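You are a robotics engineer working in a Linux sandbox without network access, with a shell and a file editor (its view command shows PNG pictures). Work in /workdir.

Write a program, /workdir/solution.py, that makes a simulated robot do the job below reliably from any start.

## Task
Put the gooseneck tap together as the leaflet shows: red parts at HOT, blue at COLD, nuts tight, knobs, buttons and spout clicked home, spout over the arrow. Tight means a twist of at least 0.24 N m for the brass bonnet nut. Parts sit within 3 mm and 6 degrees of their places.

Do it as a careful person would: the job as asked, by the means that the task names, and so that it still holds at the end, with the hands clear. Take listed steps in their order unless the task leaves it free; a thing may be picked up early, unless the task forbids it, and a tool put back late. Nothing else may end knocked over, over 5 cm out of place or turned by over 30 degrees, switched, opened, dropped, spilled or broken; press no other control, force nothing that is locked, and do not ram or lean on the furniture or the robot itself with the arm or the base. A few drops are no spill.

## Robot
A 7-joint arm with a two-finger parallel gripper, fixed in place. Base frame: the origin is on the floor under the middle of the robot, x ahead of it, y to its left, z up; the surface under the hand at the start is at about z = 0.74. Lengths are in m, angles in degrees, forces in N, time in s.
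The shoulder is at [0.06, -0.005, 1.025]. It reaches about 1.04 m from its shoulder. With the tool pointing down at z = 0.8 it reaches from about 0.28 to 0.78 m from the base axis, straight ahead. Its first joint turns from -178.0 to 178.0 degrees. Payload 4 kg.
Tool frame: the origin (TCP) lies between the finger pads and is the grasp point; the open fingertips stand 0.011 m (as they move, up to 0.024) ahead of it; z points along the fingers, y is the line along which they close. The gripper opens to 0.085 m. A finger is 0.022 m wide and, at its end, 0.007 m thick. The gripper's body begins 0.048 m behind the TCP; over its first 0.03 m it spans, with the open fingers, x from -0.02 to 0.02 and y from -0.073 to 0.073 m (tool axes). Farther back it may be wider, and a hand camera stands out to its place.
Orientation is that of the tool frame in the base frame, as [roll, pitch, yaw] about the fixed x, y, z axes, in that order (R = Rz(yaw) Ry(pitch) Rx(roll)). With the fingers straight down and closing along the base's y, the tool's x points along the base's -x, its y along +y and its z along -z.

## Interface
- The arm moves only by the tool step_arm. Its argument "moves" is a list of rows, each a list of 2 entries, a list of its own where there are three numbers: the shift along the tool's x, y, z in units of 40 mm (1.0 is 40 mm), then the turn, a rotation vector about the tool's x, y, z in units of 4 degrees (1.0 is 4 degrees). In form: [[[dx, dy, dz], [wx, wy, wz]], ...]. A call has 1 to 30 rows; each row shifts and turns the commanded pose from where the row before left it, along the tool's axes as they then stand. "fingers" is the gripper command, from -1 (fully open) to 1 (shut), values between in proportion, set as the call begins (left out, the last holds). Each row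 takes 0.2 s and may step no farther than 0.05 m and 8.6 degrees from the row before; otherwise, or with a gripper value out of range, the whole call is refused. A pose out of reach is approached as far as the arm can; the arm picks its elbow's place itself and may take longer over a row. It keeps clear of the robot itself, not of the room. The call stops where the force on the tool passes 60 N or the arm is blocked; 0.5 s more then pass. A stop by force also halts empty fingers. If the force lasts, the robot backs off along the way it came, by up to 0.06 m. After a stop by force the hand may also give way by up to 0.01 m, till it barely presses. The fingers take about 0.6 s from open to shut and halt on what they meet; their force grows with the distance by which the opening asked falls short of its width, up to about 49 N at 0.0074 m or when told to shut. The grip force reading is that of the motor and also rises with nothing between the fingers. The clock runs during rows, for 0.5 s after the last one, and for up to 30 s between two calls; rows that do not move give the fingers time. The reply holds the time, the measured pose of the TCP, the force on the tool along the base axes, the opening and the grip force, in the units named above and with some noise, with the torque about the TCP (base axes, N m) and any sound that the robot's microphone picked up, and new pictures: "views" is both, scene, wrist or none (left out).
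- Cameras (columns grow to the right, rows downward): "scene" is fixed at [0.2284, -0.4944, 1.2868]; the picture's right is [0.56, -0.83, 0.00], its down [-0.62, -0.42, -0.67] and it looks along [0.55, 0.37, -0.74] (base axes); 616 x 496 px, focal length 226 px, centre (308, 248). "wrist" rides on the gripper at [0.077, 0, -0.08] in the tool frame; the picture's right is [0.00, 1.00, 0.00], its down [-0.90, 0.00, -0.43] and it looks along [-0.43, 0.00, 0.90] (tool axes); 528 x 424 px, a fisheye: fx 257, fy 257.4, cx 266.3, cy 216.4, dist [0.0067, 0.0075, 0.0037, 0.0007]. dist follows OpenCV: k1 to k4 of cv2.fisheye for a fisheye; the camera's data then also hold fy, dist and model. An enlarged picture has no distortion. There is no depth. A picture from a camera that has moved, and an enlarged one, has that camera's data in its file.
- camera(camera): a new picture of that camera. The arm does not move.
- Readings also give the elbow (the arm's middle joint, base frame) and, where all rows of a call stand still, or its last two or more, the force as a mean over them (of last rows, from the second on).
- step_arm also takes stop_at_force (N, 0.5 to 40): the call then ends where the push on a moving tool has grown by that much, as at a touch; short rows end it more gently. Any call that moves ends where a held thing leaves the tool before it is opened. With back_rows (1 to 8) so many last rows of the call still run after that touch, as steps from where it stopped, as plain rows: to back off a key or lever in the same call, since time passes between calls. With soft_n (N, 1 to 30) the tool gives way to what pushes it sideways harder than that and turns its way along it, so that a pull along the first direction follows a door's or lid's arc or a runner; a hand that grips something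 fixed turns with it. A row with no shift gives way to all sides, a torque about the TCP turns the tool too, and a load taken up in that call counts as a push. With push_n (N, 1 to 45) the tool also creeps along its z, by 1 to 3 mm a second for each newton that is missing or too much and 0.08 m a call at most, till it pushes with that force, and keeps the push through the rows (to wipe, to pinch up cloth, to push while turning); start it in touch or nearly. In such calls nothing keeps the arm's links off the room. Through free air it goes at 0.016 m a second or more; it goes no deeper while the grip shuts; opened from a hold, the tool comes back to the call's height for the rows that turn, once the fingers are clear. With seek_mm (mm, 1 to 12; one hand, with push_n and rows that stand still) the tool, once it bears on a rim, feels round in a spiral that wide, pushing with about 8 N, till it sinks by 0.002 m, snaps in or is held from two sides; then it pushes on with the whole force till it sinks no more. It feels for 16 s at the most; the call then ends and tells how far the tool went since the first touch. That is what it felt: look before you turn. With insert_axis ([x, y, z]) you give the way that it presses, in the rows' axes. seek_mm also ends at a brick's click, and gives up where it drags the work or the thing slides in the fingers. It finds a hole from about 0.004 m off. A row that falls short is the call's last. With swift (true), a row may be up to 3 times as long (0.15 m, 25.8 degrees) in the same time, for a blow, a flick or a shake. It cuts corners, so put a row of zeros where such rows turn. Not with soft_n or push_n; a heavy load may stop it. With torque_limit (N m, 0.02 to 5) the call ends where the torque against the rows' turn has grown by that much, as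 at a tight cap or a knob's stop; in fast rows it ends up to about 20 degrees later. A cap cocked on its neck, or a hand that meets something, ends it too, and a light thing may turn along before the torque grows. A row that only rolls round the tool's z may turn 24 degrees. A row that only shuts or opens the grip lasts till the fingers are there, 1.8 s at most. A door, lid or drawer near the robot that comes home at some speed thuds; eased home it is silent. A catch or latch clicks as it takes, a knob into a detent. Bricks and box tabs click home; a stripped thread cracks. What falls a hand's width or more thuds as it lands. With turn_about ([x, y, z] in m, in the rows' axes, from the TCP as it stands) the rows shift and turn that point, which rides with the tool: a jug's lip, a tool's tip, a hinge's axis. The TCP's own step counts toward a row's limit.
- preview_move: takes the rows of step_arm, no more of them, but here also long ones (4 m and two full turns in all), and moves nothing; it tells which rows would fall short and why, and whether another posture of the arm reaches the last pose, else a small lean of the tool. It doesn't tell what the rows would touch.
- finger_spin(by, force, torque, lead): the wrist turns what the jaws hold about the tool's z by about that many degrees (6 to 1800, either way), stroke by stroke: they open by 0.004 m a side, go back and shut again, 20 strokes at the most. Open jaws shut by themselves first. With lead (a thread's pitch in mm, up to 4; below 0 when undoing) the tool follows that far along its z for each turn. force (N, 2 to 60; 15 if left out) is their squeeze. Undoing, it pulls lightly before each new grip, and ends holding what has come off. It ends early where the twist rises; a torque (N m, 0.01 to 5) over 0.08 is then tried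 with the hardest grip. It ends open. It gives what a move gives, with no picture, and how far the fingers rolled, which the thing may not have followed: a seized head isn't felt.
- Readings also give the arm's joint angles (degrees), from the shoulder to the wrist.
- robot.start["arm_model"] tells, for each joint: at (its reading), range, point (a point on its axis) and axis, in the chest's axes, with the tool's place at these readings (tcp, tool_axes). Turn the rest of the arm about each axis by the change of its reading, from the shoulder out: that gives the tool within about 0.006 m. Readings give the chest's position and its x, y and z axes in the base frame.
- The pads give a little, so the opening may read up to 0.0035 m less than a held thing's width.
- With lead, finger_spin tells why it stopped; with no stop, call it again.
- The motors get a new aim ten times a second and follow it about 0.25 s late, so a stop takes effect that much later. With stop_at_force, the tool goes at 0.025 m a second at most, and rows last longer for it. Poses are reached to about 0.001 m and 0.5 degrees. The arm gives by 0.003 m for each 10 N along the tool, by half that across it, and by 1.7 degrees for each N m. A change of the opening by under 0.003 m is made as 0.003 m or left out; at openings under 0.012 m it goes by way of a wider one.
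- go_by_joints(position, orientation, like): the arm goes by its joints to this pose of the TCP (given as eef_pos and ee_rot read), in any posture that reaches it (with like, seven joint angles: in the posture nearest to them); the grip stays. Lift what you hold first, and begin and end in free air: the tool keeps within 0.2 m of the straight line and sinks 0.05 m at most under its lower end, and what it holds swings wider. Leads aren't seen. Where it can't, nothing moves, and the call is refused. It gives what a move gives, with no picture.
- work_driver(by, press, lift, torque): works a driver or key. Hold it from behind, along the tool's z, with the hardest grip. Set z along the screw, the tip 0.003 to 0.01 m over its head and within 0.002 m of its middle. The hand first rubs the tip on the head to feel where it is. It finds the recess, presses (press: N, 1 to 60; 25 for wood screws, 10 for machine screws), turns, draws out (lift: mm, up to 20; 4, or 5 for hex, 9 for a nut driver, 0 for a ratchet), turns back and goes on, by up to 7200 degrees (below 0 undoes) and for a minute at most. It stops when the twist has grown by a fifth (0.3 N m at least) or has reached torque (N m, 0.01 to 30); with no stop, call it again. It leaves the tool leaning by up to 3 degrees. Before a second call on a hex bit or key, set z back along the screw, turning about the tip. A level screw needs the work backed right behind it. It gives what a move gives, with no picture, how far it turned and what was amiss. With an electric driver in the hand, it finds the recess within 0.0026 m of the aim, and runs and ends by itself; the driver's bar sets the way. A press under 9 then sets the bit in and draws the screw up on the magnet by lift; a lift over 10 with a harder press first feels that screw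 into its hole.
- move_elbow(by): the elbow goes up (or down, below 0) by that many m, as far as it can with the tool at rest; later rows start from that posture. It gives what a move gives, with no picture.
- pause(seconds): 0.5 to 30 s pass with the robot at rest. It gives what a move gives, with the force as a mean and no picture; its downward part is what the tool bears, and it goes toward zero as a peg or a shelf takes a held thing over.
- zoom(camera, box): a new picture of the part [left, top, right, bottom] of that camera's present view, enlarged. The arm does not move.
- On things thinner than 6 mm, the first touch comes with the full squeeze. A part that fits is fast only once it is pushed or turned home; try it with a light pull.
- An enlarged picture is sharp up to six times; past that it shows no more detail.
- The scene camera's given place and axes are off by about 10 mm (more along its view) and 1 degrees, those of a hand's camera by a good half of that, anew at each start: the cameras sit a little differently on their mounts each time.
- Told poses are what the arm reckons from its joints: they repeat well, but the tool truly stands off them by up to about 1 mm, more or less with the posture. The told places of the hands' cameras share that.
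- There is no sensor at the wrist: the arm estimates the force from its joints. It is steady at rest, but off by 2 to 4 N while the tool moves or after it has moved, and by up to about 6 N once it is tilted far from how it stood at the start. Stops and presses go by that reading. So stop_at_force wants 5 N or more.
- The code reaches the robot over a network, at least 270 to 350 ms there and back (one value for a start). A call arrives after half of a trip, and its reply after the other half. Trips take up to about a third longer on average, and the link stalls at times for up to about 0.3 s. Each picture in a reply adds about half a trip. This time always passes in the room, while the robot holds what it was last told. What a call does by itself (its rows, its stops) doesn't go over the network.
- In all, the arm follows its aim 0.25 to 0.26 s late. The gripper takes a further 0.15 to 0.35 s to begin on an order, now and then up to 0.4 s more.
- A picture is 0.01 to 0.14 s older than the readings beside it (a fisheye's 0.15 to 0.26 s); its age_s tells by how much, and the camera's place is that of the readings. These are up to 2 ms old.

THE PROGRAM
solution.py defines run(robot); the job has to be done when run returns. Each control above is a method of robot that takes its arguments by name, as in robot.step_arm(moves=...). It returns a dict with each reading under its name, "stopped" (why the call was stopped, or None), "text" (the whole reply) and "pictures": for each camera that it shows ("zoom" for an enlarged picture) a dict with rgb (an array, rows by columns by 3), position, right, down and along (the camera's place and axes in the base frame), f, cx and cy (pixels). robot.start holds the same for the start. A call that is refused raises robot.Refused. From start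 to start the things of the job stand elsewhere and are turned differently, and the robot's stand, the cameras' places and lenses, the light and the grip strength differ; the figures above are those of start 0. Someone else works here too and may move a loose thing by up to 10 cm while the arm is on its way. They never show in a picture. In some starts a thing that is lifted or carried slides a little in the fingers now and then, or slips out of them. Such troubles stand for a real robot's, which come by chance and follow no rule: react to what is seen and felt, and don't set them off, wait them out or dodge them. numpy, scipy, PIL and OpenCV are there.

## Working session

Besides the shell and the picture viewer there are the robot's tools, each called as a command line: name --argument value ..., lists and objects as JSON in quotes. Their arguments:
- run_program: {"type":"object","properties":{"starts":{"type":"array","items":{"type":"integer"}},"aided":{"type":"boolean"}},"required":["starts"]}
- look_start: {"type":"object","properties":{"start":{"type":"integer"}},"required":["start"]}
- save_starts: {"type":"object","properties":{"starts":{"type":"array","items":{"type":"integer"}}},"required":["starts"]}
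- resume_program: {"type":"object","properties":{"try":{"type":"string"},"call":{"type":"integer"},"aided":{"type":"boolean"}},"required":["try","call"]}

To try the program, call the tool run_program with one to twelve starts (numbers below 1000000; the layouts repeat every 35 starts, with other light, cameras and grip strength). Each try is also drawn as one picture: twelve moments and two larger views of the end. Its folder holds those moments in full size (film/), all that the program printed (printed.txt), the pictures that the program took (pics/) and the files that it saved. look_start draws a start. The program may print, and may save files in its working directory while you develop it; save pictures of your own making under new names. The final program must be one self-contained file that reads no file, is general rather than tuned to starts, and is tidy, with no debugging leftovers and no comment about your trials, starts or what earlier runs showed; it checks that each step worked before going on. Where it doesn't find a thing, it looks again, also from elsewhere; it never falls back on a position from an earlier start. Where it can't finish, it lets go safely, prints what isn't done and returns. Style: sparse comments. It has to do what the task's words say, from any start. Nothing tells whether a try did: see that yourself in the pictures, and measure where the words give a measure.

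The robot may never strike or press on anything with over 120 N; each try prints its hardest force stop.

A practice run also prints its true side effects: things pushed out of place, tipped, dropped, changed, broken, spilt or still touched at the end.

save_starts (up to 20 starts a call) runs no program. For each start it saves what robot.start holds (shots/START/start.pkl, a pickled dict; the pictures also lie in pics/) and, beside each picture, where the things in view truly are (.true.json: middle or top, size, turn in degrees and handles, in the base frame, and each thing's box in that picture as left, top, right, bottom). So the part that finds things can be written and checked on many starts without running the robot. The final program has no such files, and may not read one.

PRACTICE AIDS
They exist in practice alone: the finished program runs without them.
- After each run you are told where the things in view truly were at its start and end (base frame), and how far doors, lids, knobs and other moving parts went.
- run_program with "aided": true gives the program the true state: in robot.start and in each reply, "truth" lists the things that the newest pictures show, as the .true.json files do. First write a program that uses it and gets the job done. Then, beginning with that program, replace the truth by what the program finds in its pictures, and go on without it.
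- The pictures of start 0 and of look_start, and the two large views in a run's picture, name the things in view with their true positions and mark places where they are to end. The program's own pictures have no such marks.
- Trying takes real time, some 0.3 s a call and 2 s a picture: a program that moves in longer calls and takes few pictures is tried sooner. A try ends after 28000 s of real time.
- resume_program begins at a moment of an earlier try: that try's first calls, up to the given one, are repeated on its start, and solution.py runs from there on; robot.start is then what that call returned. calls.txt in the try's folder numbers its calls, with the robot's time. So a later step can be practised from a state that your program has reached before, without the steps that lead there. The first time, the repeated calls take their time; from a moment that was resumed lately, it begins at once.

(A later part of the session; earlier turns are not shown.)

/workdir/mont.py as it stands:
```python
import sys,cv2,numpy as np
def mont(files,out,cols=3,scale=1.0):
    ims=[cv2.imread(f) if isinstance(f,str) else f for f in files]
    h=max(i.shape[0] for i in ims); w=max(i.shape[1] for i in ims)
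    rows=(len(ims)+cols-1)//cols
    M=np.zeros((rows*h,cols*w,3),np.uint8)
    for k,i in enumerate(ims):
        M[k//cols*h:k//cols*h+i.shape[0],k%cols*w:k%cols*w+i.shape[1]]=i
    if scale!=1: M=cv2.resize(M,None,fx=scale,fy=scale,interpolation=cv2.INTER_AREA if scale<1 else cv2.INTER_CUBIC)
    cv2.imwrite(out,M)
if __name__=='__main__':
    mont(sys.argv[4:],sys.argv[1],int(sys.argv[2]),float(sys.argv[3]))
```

```bash
cd /workdir && cat src/e_scene.py src/f_plan.py
```

```text
# ---------------------------------------------------------------- what stands where

TABLE = 0.74
PLATE = 50 * MM
SPACING = 101.5 * MM
SIDES = ('red', 'blue')
KINDS = dict(red=('cartridge', 'button'), blue=('cartridge', 'button'), tan=('nut',),
             other=('knob', 'collar'))
STEPS = [(kind, side) for kind in ('cartridge', 'nut', 'knob', 'button') for side in SIDES]
STEPS += [('collar', None), ('spout', None)]
SURE = 0.5
RESTING = freedom((2, 2, 0), (0, 0, 5))
WOBBLY = freedom((2, 2, 0.5), (0.7, 0.7, 3))


def colour_of(kind, side):
    return side if kind in KINDS['red'] else None


def block(pose, *ranges):
    """Points on the faces of a box, given by its three ranges in mm."""
    ticks = [np.linspace(a, b, int((b - a) / 7) + 2) for a, b in ranges]
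    points = np.stack(np.meshgrid(*ticks), -1).reshape(-1, 3)
    return pose(points[(points[..., None] == np.array(ranges)).any((1, 2))] * MM)


def resting(kind):
    """The poses in which a part can rest over the origin, the upright one first."""
    if kind == 'spout':
        downs = [np.array([0.0, side, 0.06]) for side in (-1, 1)]
    else:
        corners = SHAPES[kind][0][1].corners
        hull = ConvexHull(np.vstack([corners, corners * (-1, 1)]))
        lengths = np.linalg.norm(np.diff(hull.points[hull.simplices], axis=1)[:, 0], axis=1)
        downs = [-Z, Z] + [np.array([r, 0, h]) for r, h, _ in hull.equations[lengths > 6 * MM]
                           if r > 0.8]
    poses = []
    for down in downs:
        R = swing(down, -Z)
        skin = SKINS[kind] @ R.T
        low, high = skin.min(0), skin.max(0)
        poses += [Pose(-(low + high) / 2 * (1, 1, 0) - low * Z, R).turned(turn(yaw * Z), 0 * Z)
                  for yaw in range(0, 360, 360 if abs(down[2]) == 1 else 12)]
    return poses


def locate(view, things, others=(), span=6 * MM, loose=RESTING, normal=Z):
    """How well the things are seen near their supposed place, and how they are off it."""
    motion = Pose(view.match(things, others, span, normal=normal)[1])
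    motion = view.fit([thing.moved(motion) for thing in things], others, loose) @ motion
    return view.match([thing.moved(motion) for thing in things], others)[0], motion


def best_seen(view, parts, others, loose, span=22 * MM, normal=Z):
    """The one of these guesses that the picture shows, set right: (score, part)."""
    rough = [view.match([part], others, span, 0.8 * MM, normal) for part in parts]
    found = []
    for i in np.argsort([-score for score, _ in rough])[:4]:
        part = parts[i].moved(Pose(rough[i][1]))
        score, motion = locate(view, [part], others, 1.5 * MM, loose, normal)
        found.append((score, part.moved(motion)))
    return max(found, key=lambda pair: pair[0])


def lookout(azimuth):
    return from_polar(0.42, azimuth, 1.10, pitch=-25)


def cover(view, clouds, margin):
    """Mask of the parts of the picture that lie behind these convex clouds of points."""
    mask = np.zeros(view.rgb.shape[:2], np.uint8)
    for points in clouds:
        points = points[view.camera.local(points)[:, 2] > 0.01]
        if len(points):
            cv2.fillConvexPoly(mask, cv2.convexHull(view.pixel(points).astype(np.int32)), 1)
    return cv2.dilate(mask, np.ones((2 * margin + 1,) * 2, np.uint8)) > 0


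class Scene:
    """The body with what is fitted on it, the fixtures round it and the loose parts."""

    def __init__(self, arm):
        self.arm = arm
        self.table = TABLE
        self.body = self.stand = None
        self.stacks, self.loose, self.fixtures, self.views = {}, [], [], []

    def things(self, but=()):
        return [thing for things in (*self.stacks.values(), self.loose) for thing in things
                if thing not in but]

    def obstacles(self, but=()):
        return np.vstack(self.fixtures + [thing.skin() for thing in self.things(but)])

    @staticmethod
    def tubes(body):
        return [Thing(kind, body @ Pose(Y * SPACING * side))
                for kind, side in (('seat', -1), ('socket', 0), ('seat', 1))]

    def survey(self):
        arm = self.arm
        first = [View(picture, (arm.tool, arm.opening))
                 for picture in arm.robot.start['pictures'].values()]
        guess = max((find_fixture([view], BOARD, TABLE + 0.03, 6 * MM) for view in first),
                    key=lambda found: found[0])[1]
        ahead = bearing(guess.p - SHOULDER)
        arm.go(Pose(arm.tool.p * (1, 1, 0) + 1.1 * Z, arm.tool.R), opening=OPEN)
        arm.unwind(lookout(ahead))
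        views = []
        for offset in (-28, 28, 0):
            arm.go(lookout(ahead + offset))
            views.append(arm.look())
        score, board = find_fixture(views, BOARD, TABLE + 0.03)
        if score < 0.6:
            raise Failed('the tap body was not found')
        self.calibrate(board + Z * (PLATE - 0.03))
        for view in views:
            view.camera = view.hand[0] @ arm.mount
        self.views = views
        self.read_labels(views[-1])
        self.find_fixtures(views)
        for offset in (0, -28, 28):
            if self.missing():
                arm.go(lookout(bearing(self.body.p - SHOULDER) + offset))
                self.scan()

    def calibrate(self, body):
        """Finds the body's place and the camera's seat on the hand from views of the tubes."""
        arm, sightings = self.arm, []
        given, rough = arm.mount, body

        def model(v):
            return (given @ Pose(v[:3] * 5 * MM, turn(v[3:6] * 0.7)),
                    Pose(rough.p + v[6:9] * (0.03, 0.03, 0.002), turn(v[9] * 5 * Z) @ rough.R))

        def misfit(v):
            mount, body = model(v)
            tubes = self.tubes(body)
            seen = [((tool @ mount).local(tubes[i].top), ray) for tool, i, ray in sightings]
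            return np.concatenate([v, *[np.cross(a, b) / (0.3 * MM) for a, b in seen]])

        for twist, roll in ((None, None), (-70, 0), (0, -20), (0, 20), (70, 0)):
            if twist is not None:
                R = from_polar(0, bearing(body.p - SHOULDER), 0, twist, roll).R
                arm.go(Pose(body.p + 0.032 * Z - 0.15 * R[:, 2], R))
            view = arm.zoom(self.tubes(body), 25 * MM)
            shift = view.match(self.tubes(body), span=25 * MM, cell=MM)[1]
            for i, tube in enumerate(self.tubes(body + shift)):
                score, motion = locate(view, [tube], span=8 * MM)
                if score > 0.4:
                    sightings.append((arm.tool, i, unit(view.camera.local(motion(tube.top)))))
            fitted = least_squares(misfit, np.zeros(10), loss='soft_l1', f_scale=2)
            arm.mount, body = model(fitted.x)
        if len(sightings) < 9:
            raise Failed('the tubes of the body were not made out')
        trace('calibrated', fitted.x[:6] * np.repeat([5, 0.7], 3), body.p, bearing(body.R[:, 0]), 'rms', 0.3 * np.sqrt(np.mean(fitted.fun[10:] ** 2) * 3))
        self.body, self.table = body, body.p[2] - PLATE

    def read_labels(self, view):
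        """HOT is printed on red and COLD on blue."""
        masks = colours(view)
        left, socket, right = self.tubes(self.body)
        redness = [view.sample(masks['red'] - masks['blue'],
                               block(seat.pose, (36, 52), (-25, 25), (-20, -20))[None]).mean()
                   for seat in (left, right)]
        trace('labels', redness)
        if redness[0] * redness[1] >= 0:
            raise Failed('HOT and COLD could not be told apart')
        hot, cold = (left, right) if redness[0] > 0 else (right, left)
        self.stacks = {'red': [hot], 'blue': [cold], None: [socket]}

    def find_fixtures(self, views):
        body = self.body + Z * -PLATE
        self.fixtures = [block(body, (-40, 60), (-150, 150), (0, 30)),
                         block(body, (-28, 28), (-130, 130), (30, 50)),
                         block(body, (-5, 25), (-172, 172), (0, 4))]
        score, rack = find_fixture(views, RACK, self.table + 0.02)
        trace('rack', score, rack.p, bearing(rack.R[:, 0]))
        if score > 0.6:
            self.fixtures.append(block(rack, (-28, 28), (-68, 68), (-20, 0)))
        score, stand = find_fixture(views, STAND, self.table + 0.03, taken=self.fixtures)
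        trace('stand', score, stand.p, bearing(stand.R[:, 0]))
        self.stand = stand
        self.fixtures.append(block(stand, (-28, 28), (-28, 28), (-30, 0)))
        score, leaflet = find_fixture(views, LEAFLET, self.table)
        trace('leaflet', score, leaflet.p, bearing(leaflet.R[:, 0]))
        if score > 0.6:
            self.fixtures.append(block(leaflet @ Pose(R=turn(-19 * Y)),
                                       (-7, 0), (-215, 215), (0, 290)))

    def missing(self):
        wanted = Counter((kind, colour_of(kind, side)) for kind, side in STEPS)
        return wanted - Counter((thing.kind, thing.colour) for thing in self.things())

    def scan(self):
        """Brings the list of loose parts up to date with what is seen from here."""
        view = self.arm.look()
        masks = colours(view)
        for part in list(self.loose):
            if view.covers(part.skin()).all() and part.kind != 'spout':
                if masks['other'][cover(view, [part.skin()], 0)].mean() < 0.07:
                    trace('gone', part, part.pose.p)
                    self.loose.remove(part)
        if ('spout', None) in self.missing():
            self.find_spout()
        tried = []
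        while self.missing():
            spots = [(colour, place) for colour, place in self.strays(view, masks)
                     if all(apart(place, other) > 12 * MM for other in tried)
                     and any(kind in KINDS[colour] and shade in (None, colour)
                             for kind, shade in self.missing())]
            if not spots:
                break
            colour, place = min(spots, key=lambda spot: view.grain(spot[1]))
            tried.append(place)
            self.identify(colour, place)

    def strays(self, view, masks):
        """Spots on the table that nothing known explains, as (colour, place)."""
        tool, opening = view.hand
        clouds = [block(tool, *box.T / MM) for box in hand_boxes(opening)[:8]] + self.fixtures
        clouds += [at(solid.skin()) for thing in self.things() for at, solid in thing.pieces()]
        free = ~cover(view, clouds, 2)
        odd = cv2.morphologyEx(masks['other'], cv2.MORPH_CLOSE, np.ones((5, 5))) * free
        count, labels, stats, middles = cv2.connectedComponentsWithStats(odd.astype(np.uint8))
        for i in range(1, count):
            place = view.on_plane(middles[i], Z * (self.table + 0.015))
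            size = np.sqrt(stats[i, cv2.CC_STAT_AREA]) * view.grain(place)
            if 12 * MM < size < 0.1 and view.grain(place) < 2.6 * MM:
                blob = labels == i
                rim = (cv2.dilate(blob.astype(np.uint8), np.ones((15, 15))) > blob) & free
                if masks['table'][rim].sum() > 0.7 * rim.sum():
                    yield next((name for name in ('red', 'blue', 'tan')
                                if masks[name][blob].mean() > 0.15), 'other'), place

    def identify(self, colour, place):
        """Takes a close look at a spot, and lists the part that lies there."""
        ground = Pose([*place[:2], self.table])
        view = self.arm.zoom([Thing('collar', ground)], 25 * MM)
        others = [thing for thing in self.things() if apart(thing.middle, place) < 0.2]
        parts = [Thing(kind, ground @ pose, colour_of(kind, colour))
                 for kind in KINDS[colour] for pose in resting(kind)]
        standing = [part for part in parts if abs(part.pose.axis[2]) > 0.99]
        score, part = best_seen(view, standing, others, RESTING)
        if score < 0.62:
            score, part = best_seen(view, parts, others, RESTING)
        trace('identify', colour, place[:2], part, score, part.pose.p, angle(part.pose.axis, Z))
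        if score > SURE and all(np.linalg.norm(thing.middle - part.middle) > 15 * MM
                                for thing in others):
            twins = [p for p in self.loose if (p.kind, p.colour) == (part.kind, part.colour)]
            if twins and (part.kind, part.colour) not in self.missing():
                self.loose.remove(min(twins, key=lambda p: apart(p.middle, place)))
            self.loose.append(part)

    def find_spout(self):
        foot = Pose(self.stand.p - 26 * MM * Z, self.body.R)
        parts = [Thing('spout', foot @ Pose(R=turn(yaw * Z))) for yaw in range(0, 360, 6)]
        if self.arm.view(self.arm.wide).covers(parts[0].skin()).mean() > 0.6:
            score, part = best_seen(self.arm.zoom(parts[:1], 0.03), parts, (), WOBBLY)
            trace('spout', score, part.pose.p, bearing(part.pose.R[:, 0]), angle(part.pose.axis, Z))
            if score > 0.4:
                self.loose.append(part)

    def revisit(self, part, span):
        """Measures a loose part anew; forgets it if it is no longer there."""
        view = self.arm.zoom([part], span + 4 * MM)
        others = [thing for thing in self.things([part]) if apart(thing.middle, part.middle) < 0.2]
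        score, motion = locate(view, [part], others, span, RESTING)
        trace('revisit', part, score, (motion(part.middle) - part.middle) / MM)
        if score < 0.4:
            self.loose.remove(part)
            raise Failed(f'the {part} is no longer where it was')
        part.pose = motion @ part.pose

    def free_spots(self):
        """Bare places on the table between the robot and the body."""
        spots = self.body([(x, y, -PLATE) for x in np.arange(0.12, 0.27, 0.035)
                           for y in np.arange(-0.28, 0.29, 0.04)])
        ring = spots[:, None] + Turned.circle(0.08, 0, 0.03)
        bare = np.max([view.sample(colours(view)['table'], ring) for view in self.views], 0)
        gaps = cKDTree(self.obstacles()[:, :2]).query(spots[:, :2])[0]
        good = bare.mean(1) > 0.85
        return spots[good], gaps[good]


# ---------------------------------------------------------------- keeping clear

BLOCKED = 50
CORNERS = np.indices((2, 2, 2)).reshape(3, -1).T


class Room:
    """The space that the things on the table leave for the hand and what it holds."""

    def __init__(self, points, table, opening, held=None):
        self.points, self.table = points, table
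        self.boxes = hand_boxes(opening)
        self.corners = self.boxes[:, CORNERS, range(3)]
        self.load = held.skin()[::3] if held else None
        self.tree = cKDTree(self.points)

    def gaps(self, tool):
        """How near each box of the hand, and the load, come to anything."""
        local = tool.local(self.points)
        local = local[(abs(local - (0.02, 0, -0.15)) < (0.11, 0.115, 0.21)).all(1)]
        beyond = np.maximum(self.boxes[:, :1] - local, local - self.boxes[:, 1:]).clip(0)
        gaps = np.sqrt((beyond ** 2).sum(-1).min(1, initial=1))
        gaps[4:] = np.minimum(gaps, tool(self.corners)[..., 2].min(1) - self.table)[4:]
        if self.load is None:
            return gaps
        load = tool(self.load)
        return np.r_[gaps, min(self.tree.query(load)[0].min(), load[:, 2].min() - self.table)]

    def crowding(self, tools):
        gaps = np.min([self.gaps(drawn_in(tool)) for tool in tools], axis=0)
        return (np.sum((1 - gaps / 0.03).clip(0) ** 2) + 5 * (1 - gaps.min() / 0.008).clip(0)
                + BLOCKED * (gaps.min() < 1.5 * MM))

    def way_out(self, tool):
        """Back along the fingers or straight up, whichever leaves more room."""
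        return min((-tool.axis, Z), key=lambda way: sum(
            self.crowding([tool + way * d]) for d in np.arange(0.02, 0.17, 0.025)))


def strain(tool):
    """Upright, untwisted poses with the wrist well bent are the cheapest."""
    return (angle(tool.axis, -Z) / 12 + (to_polar(tool)[3] / 120) ** 2
            + max(0, 1 - wrist_bend(tool) / 15))


def cheapest(options, crowding):
    """The best of some (tool pose, cost, note), with strain and crowding added to the cost."""
    best = None, BLOCKED, None
    rated = [(tool, cost + strain(tool), note) for tool, cost, note in options if reachable(tool)]
    for tool, cost, note in sorted(rated, key=lambda option: option[1]):
        if cost < best[1]:
            best = min(best, (tool, cost + crowding(tool), note), key=lambda option: option[1])
    return best


# ---------------------------------------------------------------- grasps

# In mm: the width between the pads, the stretch of the axis where the part is that wide,
# and how far over its foot the pads have to stay for it to be fitted.
GRIPS = dict(cartridge=(9, 28, 50, 27), nut=(36, 1, 13, 3), knob=(46, 8, 25, 8),
             button=(24, 7, 13, 7), collar=(50, 2, 8, 3), spout=(19, 81, 101, 50))
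LYING = dict(cartridge=82, nut=90, knob=90, button=90, collar=104, spout=93)
LEANS = range(-35, 61, 5)


def width_of(part):
    return GRIPS[part.kind][0] * MM


def bite(part, R, floors, fitting):
    """Lays the pads well on the part, over floors given as (up, height over its lowest point).

    Gives the tool pose and a cost that grows as the pads cover less of the part.
    """
    width, low, high, floor = np.multiply(GRIPS[part.kind], MM)
    tip, skin = fingertip(width), part.skin()
    waist = part.pose(Z * np.linspace(low, high, 8)[:, None])
    x, z = np.mgrid[-12:12.1:1, -8:36:0.5].reshape(2, -1) * MM
    places = waist.mean(0) - np.outer(x, R[:, 0]) - np.outer(z, R[:, 2])
    ends = np.array([(a, b * (width / 2 + 0.018), tip) for a in (-0.011, 0.011) for b in (-1, 1)])
    floors = [(up, (skin @ up).min() + height) for up, height in floors]
    if fitting or part.kind == 'cartridge':
        floors.append((part.pose.axis, part.pose.p @ part.pose.axis + floor))
    clear = np.all([places @ up + (ends @ R.T @ up).min() >= level for up, level in floors], 0)
    across, _, deep = ((waist - waist.mean(0)) @ R).T
    inside = np.minimum(0.011 - abs(across + x[:, None]), tip - deep - z[:, None])
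    worth = (inside / 0.004).clip(0, 1).mean(1) * clear - 2 * np.hypot(3 * x, z)
    best = worth.argmax()
    return Pose(places[best], R), 12 * max(0, 0.45 - worth[best]) + BLOCKED * (worth[best] < 0.1)


def fitting_grasps(part):
    """Grasps with which the part can be taken straight to its place."""
    if part.kind == 'spout':
        ways = [(attitude(side * off, -lean), abs(lean - 47) / 6 + 5 * (off < 55))
                for side in (-1, 1) for off in range(0, 111, 10) for lean in (40, 47, 54)]
    else:
        ways = [(attitude(heading, lean), abs(lean) / 30 + (lean < 0))
                for heading in range(0, 360, 10) for lean in LEANS if lean <= 45]
    for R, extra in ways:
        R = part.pose.R @ R
        if R[2, 2] < -0.47 and abs(R[2, 1]) < 0.3:
            tool, cost = bite(part, R, [(Z, 2.5 * MM)], True)
            yield tool, cost + extra, None


def turning_grasps(part):
    """Grasps with which a fallen part can be set down better; the note is its tilt then."""
    axis = part.pose.axis
    lying = LYING[part.kind]
    headings = range(0, 360, 15) if abs(axis[2]) > 0.97 else bearing(axis) + np.array([0, 180])
    for heading, lean in product(headings, LEANS):
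        R = attitude(heading, lean)
        for tilt in (lying, -lying) if part.kind == 'spout' else (0, lying, -lying):
            wanted = lean_for(R.T @ axis, tilt)
            later = np.clip(wanted, LEANS[0], LEANS[-1])
            if abs(wanted - later) < 12 and (part.kind != 'spout' or abs(later - lean) < 30):
                floors = [(Z, 2 * MM), (R @ attitude(0, later)[2], -MM if tilt else 2 * MM)]
                tool, cost = bite(part, R, floors, False)
                yield tool, cost + abs(wanted - later) / 3 + abs(later) / 12 + 15 * bool(tilt), tilt


def lean_for(axis, tilt):
    """The lean of the tool that gives this tilt to an axis fixed in the tool frame."""
    return wrap(np.degrees(np.arctan2(axis[0], -axis[2])) - tilt)
```

```bash
cd /workdir && cat src/g_job.py dev/hook.py dev/rp.py build.py
```

```text
# ---------------------------------------------------------------- the job

# Height of each part's foot over the plate, in mm: when set on, and when home.
HEIGHTS = dict(cartridge=(2, 2), nut=(18, 12), knob=(30.5, 29.3), button=(55.5, 55), collar=(0, 0),
               spout=(4, 4))
SLACK = 20 * MM
NUT_TORQUE = 0.42


class Job:
    def __init__(self, robot):
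        self.arm = Arm(robot)
        self.scene = Scene(self.arm)

    def room(self, opening, but=(), also=np.zeros((0, 3))):
        points = np.vstack([self.scene.obstacles(but), also])
        return Room(points, self.scene.table, opening, self.arm.held)

    def travel(self, goal, opening=None):
        """Goes to the goal by the lowest way that is free."""
        arm, start = self.arm, self.arm.aim
        room = self.room(max(arm.opening, opening or 0))
        ways = [(start, self.room(arm.opening).way_out(start)), (goal, room.way_out(goal))]
        lowest = self.scene.table + (0.03 if apart(start.p, goal.p) < 0.05 else 0.08)
        for level in np.arange(max(lowest, min(start.p[2], goal.p[2])), 1.13, 0.02):
            up, over = (tool + way * max(level - tool.p[2], 0) / way[2] for tool, way in ways)
            if all(room.gaps(drawn_in(tool)).min() > 15 * MM for tool in between(up, over, 0.02)):
                break
        if up.p[2] > start.p[2]:
            arm.go(up, rest=0)
        arm.go(over, goal, opening=opening)

    def straighten_arm(self):
        joints = self.arm.reply['joint angles']
        if joints[5] < 10 or abs(joints[4]) > 80 or abs(joints[2]) > 60:
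            trace('unwinding', joints)
            high = lookout(bearing(self.arm.aim.p - SHOULDER))
            self.travel(high)
            self.arm.unwind(high)

    def overlook(self, point, distance, twists=range(-90, 91, 15)):
        """Brings the camera over a point."""
        room, ahead = self.room(OPEN), bearing(point - SHOULDER)
        attitudes = [from_polar(0, ahead, 0, twist).R for twist in twists]
        attitudes = [turn(turn(ahead * Z) @ Y * -lean) @ R for R in attitudes
                     for lean in range(0, 41, 10)]
        tool, _, _ = cheapest([(Pose(point - R @ [0.02, 0, distance], R), 0, None)
                               for R in attitudes], lambda tool: room.crowding([tool]))
        self.travel(tool or lookout(ahead), OPEN)

    def find(self, kind, colour):
        """The loose parts of that kind; if none is known, the table is searched."""
        scene = self.scene
        ahead = bearing(scene.body.p - SHOULDER)
        for offset in (0, -28, 28, -14, 14, 42, -42, None):
            parts = [part for part in scene.loose if (part.kind, part.colour) == (kind, colour)]
            if parts:
                return parts
            if offset is not None:
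                self.travel(lookout(ahead + offset), OPEN)
                scene.scan()
        raise GivenUp(f'no {Thing(kind, Pose(), colour)} was found')

    def seat(self, kind, side, home=False):
        """The pose of a part on the body."""
        return self.scene.stacks[side][0].pose + Z * HEIGHTS[kind][home] * MM

    def plan_grasp(self, part, side):
        """The best grasp: (tool pose, cost, tilt at which to set the part down or None)."""
        opening = width_of(part) + SLACK
        arch = part.pose(SKINS[part.kind][SKINS[part.kind][:, 0] > 0.03])
        room = self.room(opening, [part], arch)
        there = self.room(opening, [part, *self.scene.stacks[side]])
        onto = self.seat(part.kind, side) @ part.pose.inverse()

        def at_part(tool):
            return room.crowding([tool + tool.axis * -d for d in (0, 0.025, 0.05, 0.08)])

        def at_both(tool):
            if part.kind != 'spout':
                return at_part(tool)
            later = onto @ tool
            return (at_part(tool) + BLOCKED * (not reachable(later))
                    + there.crowding([later, later + later.axis * -0.04, later + Z * 0.04]))

        plans = [cheapest(fitting_grasps(part), at_both)]
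        if not part.upright:
            plans.append(cheapest(turning_grasps(part), at_part))
        return min(plans, key=lambda plan: plan[1])

    def pick(self, kind, side):
        """Takes a part up; gives the tilt at which it has to be set down first, if any."""
        arm, scene = self.arm, self.scene
        self.straighten_arm()
        plans = [(*self.plan_grasp(part, side), part)
                 for part in self.find(kind, colour_of(kind, side))]
        tool, cost, tilt, part = min(plans, key=lambda plan: plan[1])
        if not tool:
            scene.loose.remove(part)
            raise Failed(f'there is no room to take the {part}')
        trace('pick', part, part.pose.p, angle(part.pose.axis, Z), 'cost', cost, to_polar(tool)[3:].round(0), tilt)
        opening, back = width_of(part) + SLACK, Pose(Z * -0.06)
        grip, planned = part.pose.inverse() @ tool, part.middle
        self.travel(tool @ back, opening)
        scene.scan()
        if part in scene.loose:
            scene.revisit(part, 15 * MM)
        if part not in scene.loose or apart(part.middle, planned) > 10 * MM:
            raise Failed(f'the {part} has been moved')
        try:
            arm.go(part.pose @ grip @ Pose(Z * -0.05), rest=0)
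            if arm.feel(part.pose @ grip, 9, 5 * MM):
                raise Failed('the fingers met something')
            scene.revisit(part, 5 * MM)
            if np.linalg.norm((part.pose @ grip).p - arm.tool.p) > MM:
                arm.go(part.pose @ grip)
            arm.fingers(0)
            trace('gripped', arm.opening / MM, arm.reply['joint angles'])
            if abs(arm.opening - width_of(part) + MM) > 3 * MM:
                raise Failed(f'the fingers did not close on the {part}')
        except Failed:
            arm.fingers(opening)
            arm.go(arm.aim @ back)
            raise
        scene.loose.remove(part)
        arm.held = part.moved(arm.tool.inverse())
        arm.go(arm.aim + Z * 0.04, step=0.012, rest=0)
        return tilt

    def measure_held(self, others=()):
        """Finds how the part sits in the fingers now, for it may have slid or swung."""
        arm = self.arm
        tool, part = arm.tool, arm.held.moved(arm.tool)
        view = arm.zoom([part, *others], 10 * MM)
        ray = unit(part.middle - view.camera.p)
        loose = freedom((2, 0.5, 2), (0.3, 3, 0.3), tool.R)
        score, motion = locate(view, [part], others, 1.5 * MM, loose, ray)
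        swings = [part.at(part.pose.turned(turn(tool.R[:, 1] * swing), tool.p) + ray * depth)
                  for swing in range(-30, 31, 5) for depth in (-0.008, 0, 0.008)]
        rival, slid = best_seen(view, swings, others, loose, 12 * MM, ray)
        seen = slid if rival > score + 0.05 else part.moved(motion)
        trace('held', part, score, rival, tool.R.T @ (seen.middle - part.middle) / MM, tool.R.T @ turn_of(seen.pose.R @ part.pose.R.T))
        if max(score, rival) < 0.4:
            raise Failed(f'the {part} is not seen in the fingers')
        arm.held = seen.moved(tool.inverse())
        return view

    def let_go(self):
        arm = self.arm
        arm.held = None
        arm.fingers(arm.opening + 14 * MM)
        arm.go(arm.aim @ Pose(Z * -0.06), step=0.015)

    def set_down(self, tilt):
        """Puts the held part on a free spot of the table, with its axis at that tilt."""
        arm, scene = self.arm, self.scene
        room = self.room(arm.opening + 14 * MM)

        def placed(spot, heading):
            lean = np.clip(lean_for(arm.held.pose.axis, tilt), LEANS[0] - 3, LEANS[-1] + 3)
            part = arm.held.moved(Pose(R=attitude(heading, lean)))
            shift = np.r_[-part.skin().mean(0)[:2], -part.skin()[:, 2].min()]
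            return Pose(spot + shift, attitude(heading, lean))

        options = []
        for (spot, gap), heading in product(zip(*scene.free_spots()), range(0, 360, 20)):
            tool = placed(spot, heading)
            outward = tool.R @ arm.held.pose.axis @ unit((spot - SHOULDER) * (1, 1, 0))
            cost = 8 * max(0, 1 - gap / 0.12) + 20 * max(0, outward + 0.1) * bool(tilt)
            options.append((tool, cost + 3 * apart(spot, arm.tool.p), (spot, heading)))
        tool, cost, note = cheapest(options, lambda tool: room.crowding(
            [tool + Z * 0.008, tool @ Pose(Z * -0.06)]))
        if not tool:
            raise GivenUp('there is no free spot on the table')
        trace('set down', arm.held, tilt, note[0], 'cost', cost, to_polar(tool)[3:].round(0))
        self.travel(tool + Z * 0.025)
        try:
            self.measure_held()
        except Failed:
            pass
        tool = placed(*note)
        arm.go(tool + Z * 0.015)
        arm.feel(tool + Z * -2 * MM)
        part = arm.held.moved(arm.tool)
        trace('down', angle(part.pose.axis, Z), (part.skin()[:, 2].min() - scene.table) / MM, arm.reply['joint angles'])
        self.let_go()
        self.look_for(part.middle, 0.12)

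    def look_for(self, point, distance):
        self.overlook(np.r_[point[:2], self.scene.table], distance)
        self.scene.scan()

    def insert(self, side):
        """Lowers the held part onto its place and lets go of it."""
        arm, stack, kind = self.arm, self.scene.stacks[side], self.arm.held.kind
        seat = self.seat(kind, side)
        lift = Z * (max(thing.top[2] for thing in stack) + 8 * MM - seat.p[2])
        room = self.room(arm.opening + 14 * MM, stack)

        def hover(tool):
            return tool + lift + unit(tool.R[:, 0] * (1, 1, 0)) * -0.045 * (kind != 'spout')

        seats = [seat @ Pose(R=turn(yaw * Z)) for yaw in range(0, 1 if kind == 'spout' else 360, 10)]
        tool, cost, seat = cheapest(
            [(seat @ arm.held.pose.inverse(), 0, seat) for seat in seats],
            lambda tool: room.crowding([tool + Z * 0.008, hover(tool), tool @ Pose(Z * -0.04)])
            + BLOCKED * (not reachable(tool + lift)))
        if not tool:
            raise Failed(f'there is no room to fit the {arm.held}')
        trace('insert', arm.held, 'cost', cost, to_polar(tool)[3:].round(0))
        self.travel(hover(tool))
        view = self.measure_held(stack)
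        score, motion = locate(view, stack, [arm.held.moved(arm.tool)], 3 * MM, freedom((2, 2, 0)))
        trace('target', score, (motion(seat.p) - seat.p) / MM, arm.reply['joint angles'])
        if score < 0.35:
            raise Failed(f'the place for the {arm.held} is not seen')
        tool = motion @ seat @ arm.held.pose.inverse()
        arm.go(tool + lift, step=0.015)
        touched = arm.feel(tool + Z * -4 * MM)
        high = arm.tool(arm.held.pose.p)[2] - seat.p[2]
        trace('inserted', touched, high / MM, (arm.tool.p - tool.p) / MM)
        if high > 2.5 * MM:
            arm.go(tool + lift)
            raise Failed(f'the {arm.held} did not go in')
        stack.append(arm.held.at(seat))
        self.let_go()
        self.confirm(side)

    def confirm(self, side):
        """Checks that the top part of a stack is seen where it belongs."""
        *below, part = self.scene.stacks[side]
        view = self.arm.zoom([part], 12 * MM)
        score, motion = locate(view, [part], below, 3 * MM, WOBBLY if part.kind == 'spout' else RESTING)
        off = motion(part.middle) - part.middle
        trace('confirm', part, score, off / MM, turn_of(motion.R).round(1))

    def over(self, side, point, opening):
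        """The best upright tool pose at a point of a stack."""
        room = self.room(opening, self.scene.stacks[side])
        tool, _, _ = cheapest([(Pose(point, attitude(yaw)), 0, None) for yaw in range(0, 360, 10)],
                              lambda tool: room.crowding([tool, tool + Z * 0.04]))
        if not tool:
            raise Failed('there is no room over the body')
        return tool

    def tighten(self, side):
        arm, nut = self.arm, self.scene.stacks[side][-1]
        opening = width_of(nut) + SLACK
        tool = self.over(side, nut.pose(Z * (3 * MM + fingertip(width_of(nut)))), opening)
        self.travel(tool + Z * 0.03, opening)
        if arm.feel(tool, 9, 5 * MM):
            raise Failed('the fingers met something')
        for _ in range(4):
            arm.note(arm.robot.finger_spin(by=1800, force=15, torque=NUT_TORQUE, lead=1.5))
            arm.aim = arm.tool
            trace('spin', (arm.tool.p - tool.p) / MM, [l for l in arm.reply['text'].splitlines() if 'roll' in l])
            if 'torque asked' in arm.reply['text']:
                break
        else:
            raise Failed('the nut does not get tight')
        nut.pose = self.seat('nut', side, home=True)
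        arm.follow(between(arm.aim, arm.aim + Z * 0.06, 0.02))

    def press(self, tool):
        """Pushes down from a touch near that pose, harder and harder, till it clicks."""
        arm, clicks = self.arm, self.arm.clicks
        idle = np.array(arm.reply['wrist_force'])
        arm.feel(tool + Z * -4 * MM)
        touch, top = arm.tool, arm.aim.p[2]
        while arm.clicks == clicks and top - arm.aim.p[2] < 0.05:
            force = arm.reply['wrist_force'] - idle
            step = np.r_[force[:2] * 0.1, -4] * MM
            if force[2] > 50 or not arm.follow(between(arm.aim, arm.aim + step, 2.5 * MM)):
                break
        trace('pressed', arm.clicks - clicks, (touch.p - tool.p) / MM, (arm.tool.p - tool.p) / MM, 'deep', (top - arm.aim.p[2]) / MM, np.array(arm.reply['wrist_force']) - idle)
        arm.follow(between(arm.aim, Pose(arm.tool.p, tool.R) + Z * MM, 6 * MM), rest=1)
        return arm.clicks > clicks

    def click_in(self, side):
        arm, part = self.arm, self.scene.stacks[side][-1]
        opening = 22 * MM if part.kind == 'knob' else 0
        tool = self.over(side, part.top + Z * fingertip(opening), opening)
        self.travel(tool + Z * 0.03, opening)
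        arm.go(tool + Z * 5 * MM)
        clicked = self.press(tool)
        arm.follow(between(arm.aim, tool + Z * 0.01, 0.01), rest=0)
        arm.go(tool + Z * 0.04)
        if not clicked:
            raise Failed(f'the {part} did not click home')
        part.pose = self.seat(part.kind, side, home=True)

    def click_spout(self):
        arm, spout = self.arm, self.scene.stacks[None][-1]
        self.straighten_arm()
        tool = Pose(spout.pose(Z * 0.132), attitude(bearing(-spout.pose.R[:, 0])))
        self.travel(tool + Z * 0.075, 0.045)
        self.confirm(None)
        if arm.feel(tool, 9, 5 * MM):
            raise Failed('the fingers met something')
        arm.fingers(0)
        self.confirm(None)
        clicked = self.press(tool)
        arm.fingers(0.045)
        arm.go(tool + Z * 0.075)
        if not clicked:
            raise Failed('the spout did not click home')

    def fit(self, kind, side):
        arm, misses = self.arm, 0
        for _ in range(12):
            try:
                if self.scene.stacks[side][-1].kind != kind:
                    tilt = (0 if misses % 2 == 0 else None) if arm.held else self.pick(kind, side)
                    if tilt is not None:
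                        self.set_down(tilt)
                        continue
                    self.insert(side)
                if kind == 'nut':
                    self.tighten(side)
                elif kind in ('knob', 'button'):
                    self.click_in(side)
                elif kind == 'spout':
                    self.click_spout()
                return self.confirm(side)
            except Failed as problem:
                print(f'{kind}: {problem}')
                trace('PROBLEM', problem)
                misses = misses + 1 if arm.held else 0
                if isinstance(problem, Dropped):
                    self.look_for(arm.tool.p, 0.2)
        raise GivenUp(f'the {kind} is not fitted')


def run(robot):
    job = Job(robot)
    try:
        job.scene.survey()
        for kind, side in STEPS:
            job.fit(kind, side)
        job.travel(lookout(bearing(job.scene.body.p - SHOULDER)), OPEN)
        job.arm.look()
        print('The tap is assembled.')
    except (Failed, GivenUp) as problem:
        print(problem)


# ================= DEV ONLY
import pickle as _pickle, traceback as _tb, time as _time
np.set_printoptions(precision=4, suppress=True, linewidth=200)
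_LOG = []
_TRUTH = {}
def _fmt(a):
    if isinstance(a, (float, np.floating)): return f'{a:.3g}' if abs(a) < 1 else f'{a:.1f}'
    if isinstance(a, (list, tuple)): return '[' + ' '.join(_fmt(x) for x in a) + ']'
    return str(a)
def trace(*a):
    line = f'[{len(_LOG)}] ' + ' '.join(_fmt(x) for x in a)
    if 'REPLAY' in globals(): print(line)
    else:
        with open('trace.txt', 'a') as f: f.write(line + '\n')
class _Spy:
    def __init__(s, robot):
        s.r = robot; s.start = robot.start; s.Refused = robot.Refused; s.keep(robot.start)
        s.first = s.strip(robot.start)
    def keep(s, r):
        if r.get('truth'): _TRUTH['now'] = r['truth']
    def strip(s, r):
        r = dict(r)
        if r.get('pictures'):
            r['pictures'] = {k: {**p, 'rgb': cv2.imencode('.png', p['rgb'], [cv2.IMWRITE_PNG_COMPRESSION, 1])[1]} for k, p in r['pictures'].items()}
        return r
    def __getattr__(s, name):
        def call(**k):
            try: r = getattr(s.r, name)(**k)
            except s.r.Refused as e:
                _LOG.append((name, k, str(e))); trace('REFUSED', name, str(e)[:200]); raise
            s.keep(r); _LOG.append((name, k, s.strip(r) if 'REPLAY' not in globals() else None))
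            if r.get('stopped'): trace('   stopped:', r['stopped'][:90], r.get('eef_pos'), r.get('wrist_force'))
            for l in r['text'].splitlines():
                if l.startswith('heard') or 'out of reach' in l: trace('   ', l[:150])
            return r
        return call
_run = run
def run(robot):
    spy = _Spy(robot); t = _time.process_time()
    try: _run(spy)
    except Exception:
        if 'REPLAY' in globals(): raise
        print(_tb.format_exc()[-700:]); trace(_tb.format_exc())
    finally:
        if 'REPLAY' not in globals():
            trace('cpu', _time.process_time() - t)
            _pickle.dump((spy.first, _LOG), open('log.pkl', 'wb'))
import sys,pickle,time,glob,json,os; sys.path.insert(0,'.')
REPLAY=True
_src=''.join(open(f).read() for f in sorted(glob.glob('src/[a-z]_*.py')))
if 'def run(' not in _src: _src+='\ndef run(robot): pass\n'
open('tmp/all.py','w').write(_src+open('dev/hook.py').read())
exec(compile(open('tmp/all.py').read(),'tmp/all.py','exec'))
from mont import mont
class End(BaseException): pass
def thaw(r):
    r=dict(r)
    if r.get('pictures'): r['pictures']={k:{**p,'rgb':cv2.imdecode(p['rgb'],1)} for k,p in r['pictures'].items()}
    return r
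class Replay:
    class Refused(Exception): pass
    def __init__(s,d,stop=None):
        first,s.log=pickle.load(open(f'runs/{d}/log.pkl','rb')); s.start=thaw(first); s.i=0; s.stop=stop or len(s.log)
    def __getattr__(s,name):
        def call(**k):
            if s.i>=s.stop or s.log[s.i][0]!=name: raise End(f'{s.i} {name}')
            r=s.log[s.i][2]; s.i+=1
            if isinstance(r,str): raise s.Refused(r)
            return thaw(r)
        return call
def quiet():
    global trace
    trace=lambda *a:None
def draw(v,things,others=(),text=''):
    I=np.ascontiguousarray((255*(v.rgb/255)**0.7).astype(np.uint8)[...,::-1])
    if things:
      P,_=v.outline(things,others)
      for u in v.pixel(P): cv2.circle(I,(int(u[0]*16),int(u[1]*16)),14,(0,255,0),-1,cv2.LINE_AA,4)
    if text: cv2.putText(I,text,(5,22),0,0.7,(0,255,255),2)
    return I
def kind_of(t):
    n=t['name']
    return next((k for k in ('cartridge','collar','nut','knob','button','spout') if k in n),None), next((c for c in ('red','blue') if c in n),None)
import sys,glob,re
src=''.join(open(f).read() for f in sorted(glob.glob('src/[a-z]_*.py')))
if 'final' in sys.argv:
    src=''.join(l for l in src.splitlines(True) if not l.lstrip().startswith('trace('))
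else:
    for f in sys.argv[1:]: src+='\n\n'+open(f).read()
    src+=open('dev/hook.py').read()
compile(src,'solution.py','exec')
open('solution.py','w').write(src); print(len(src.splitlines()),'lines')
```

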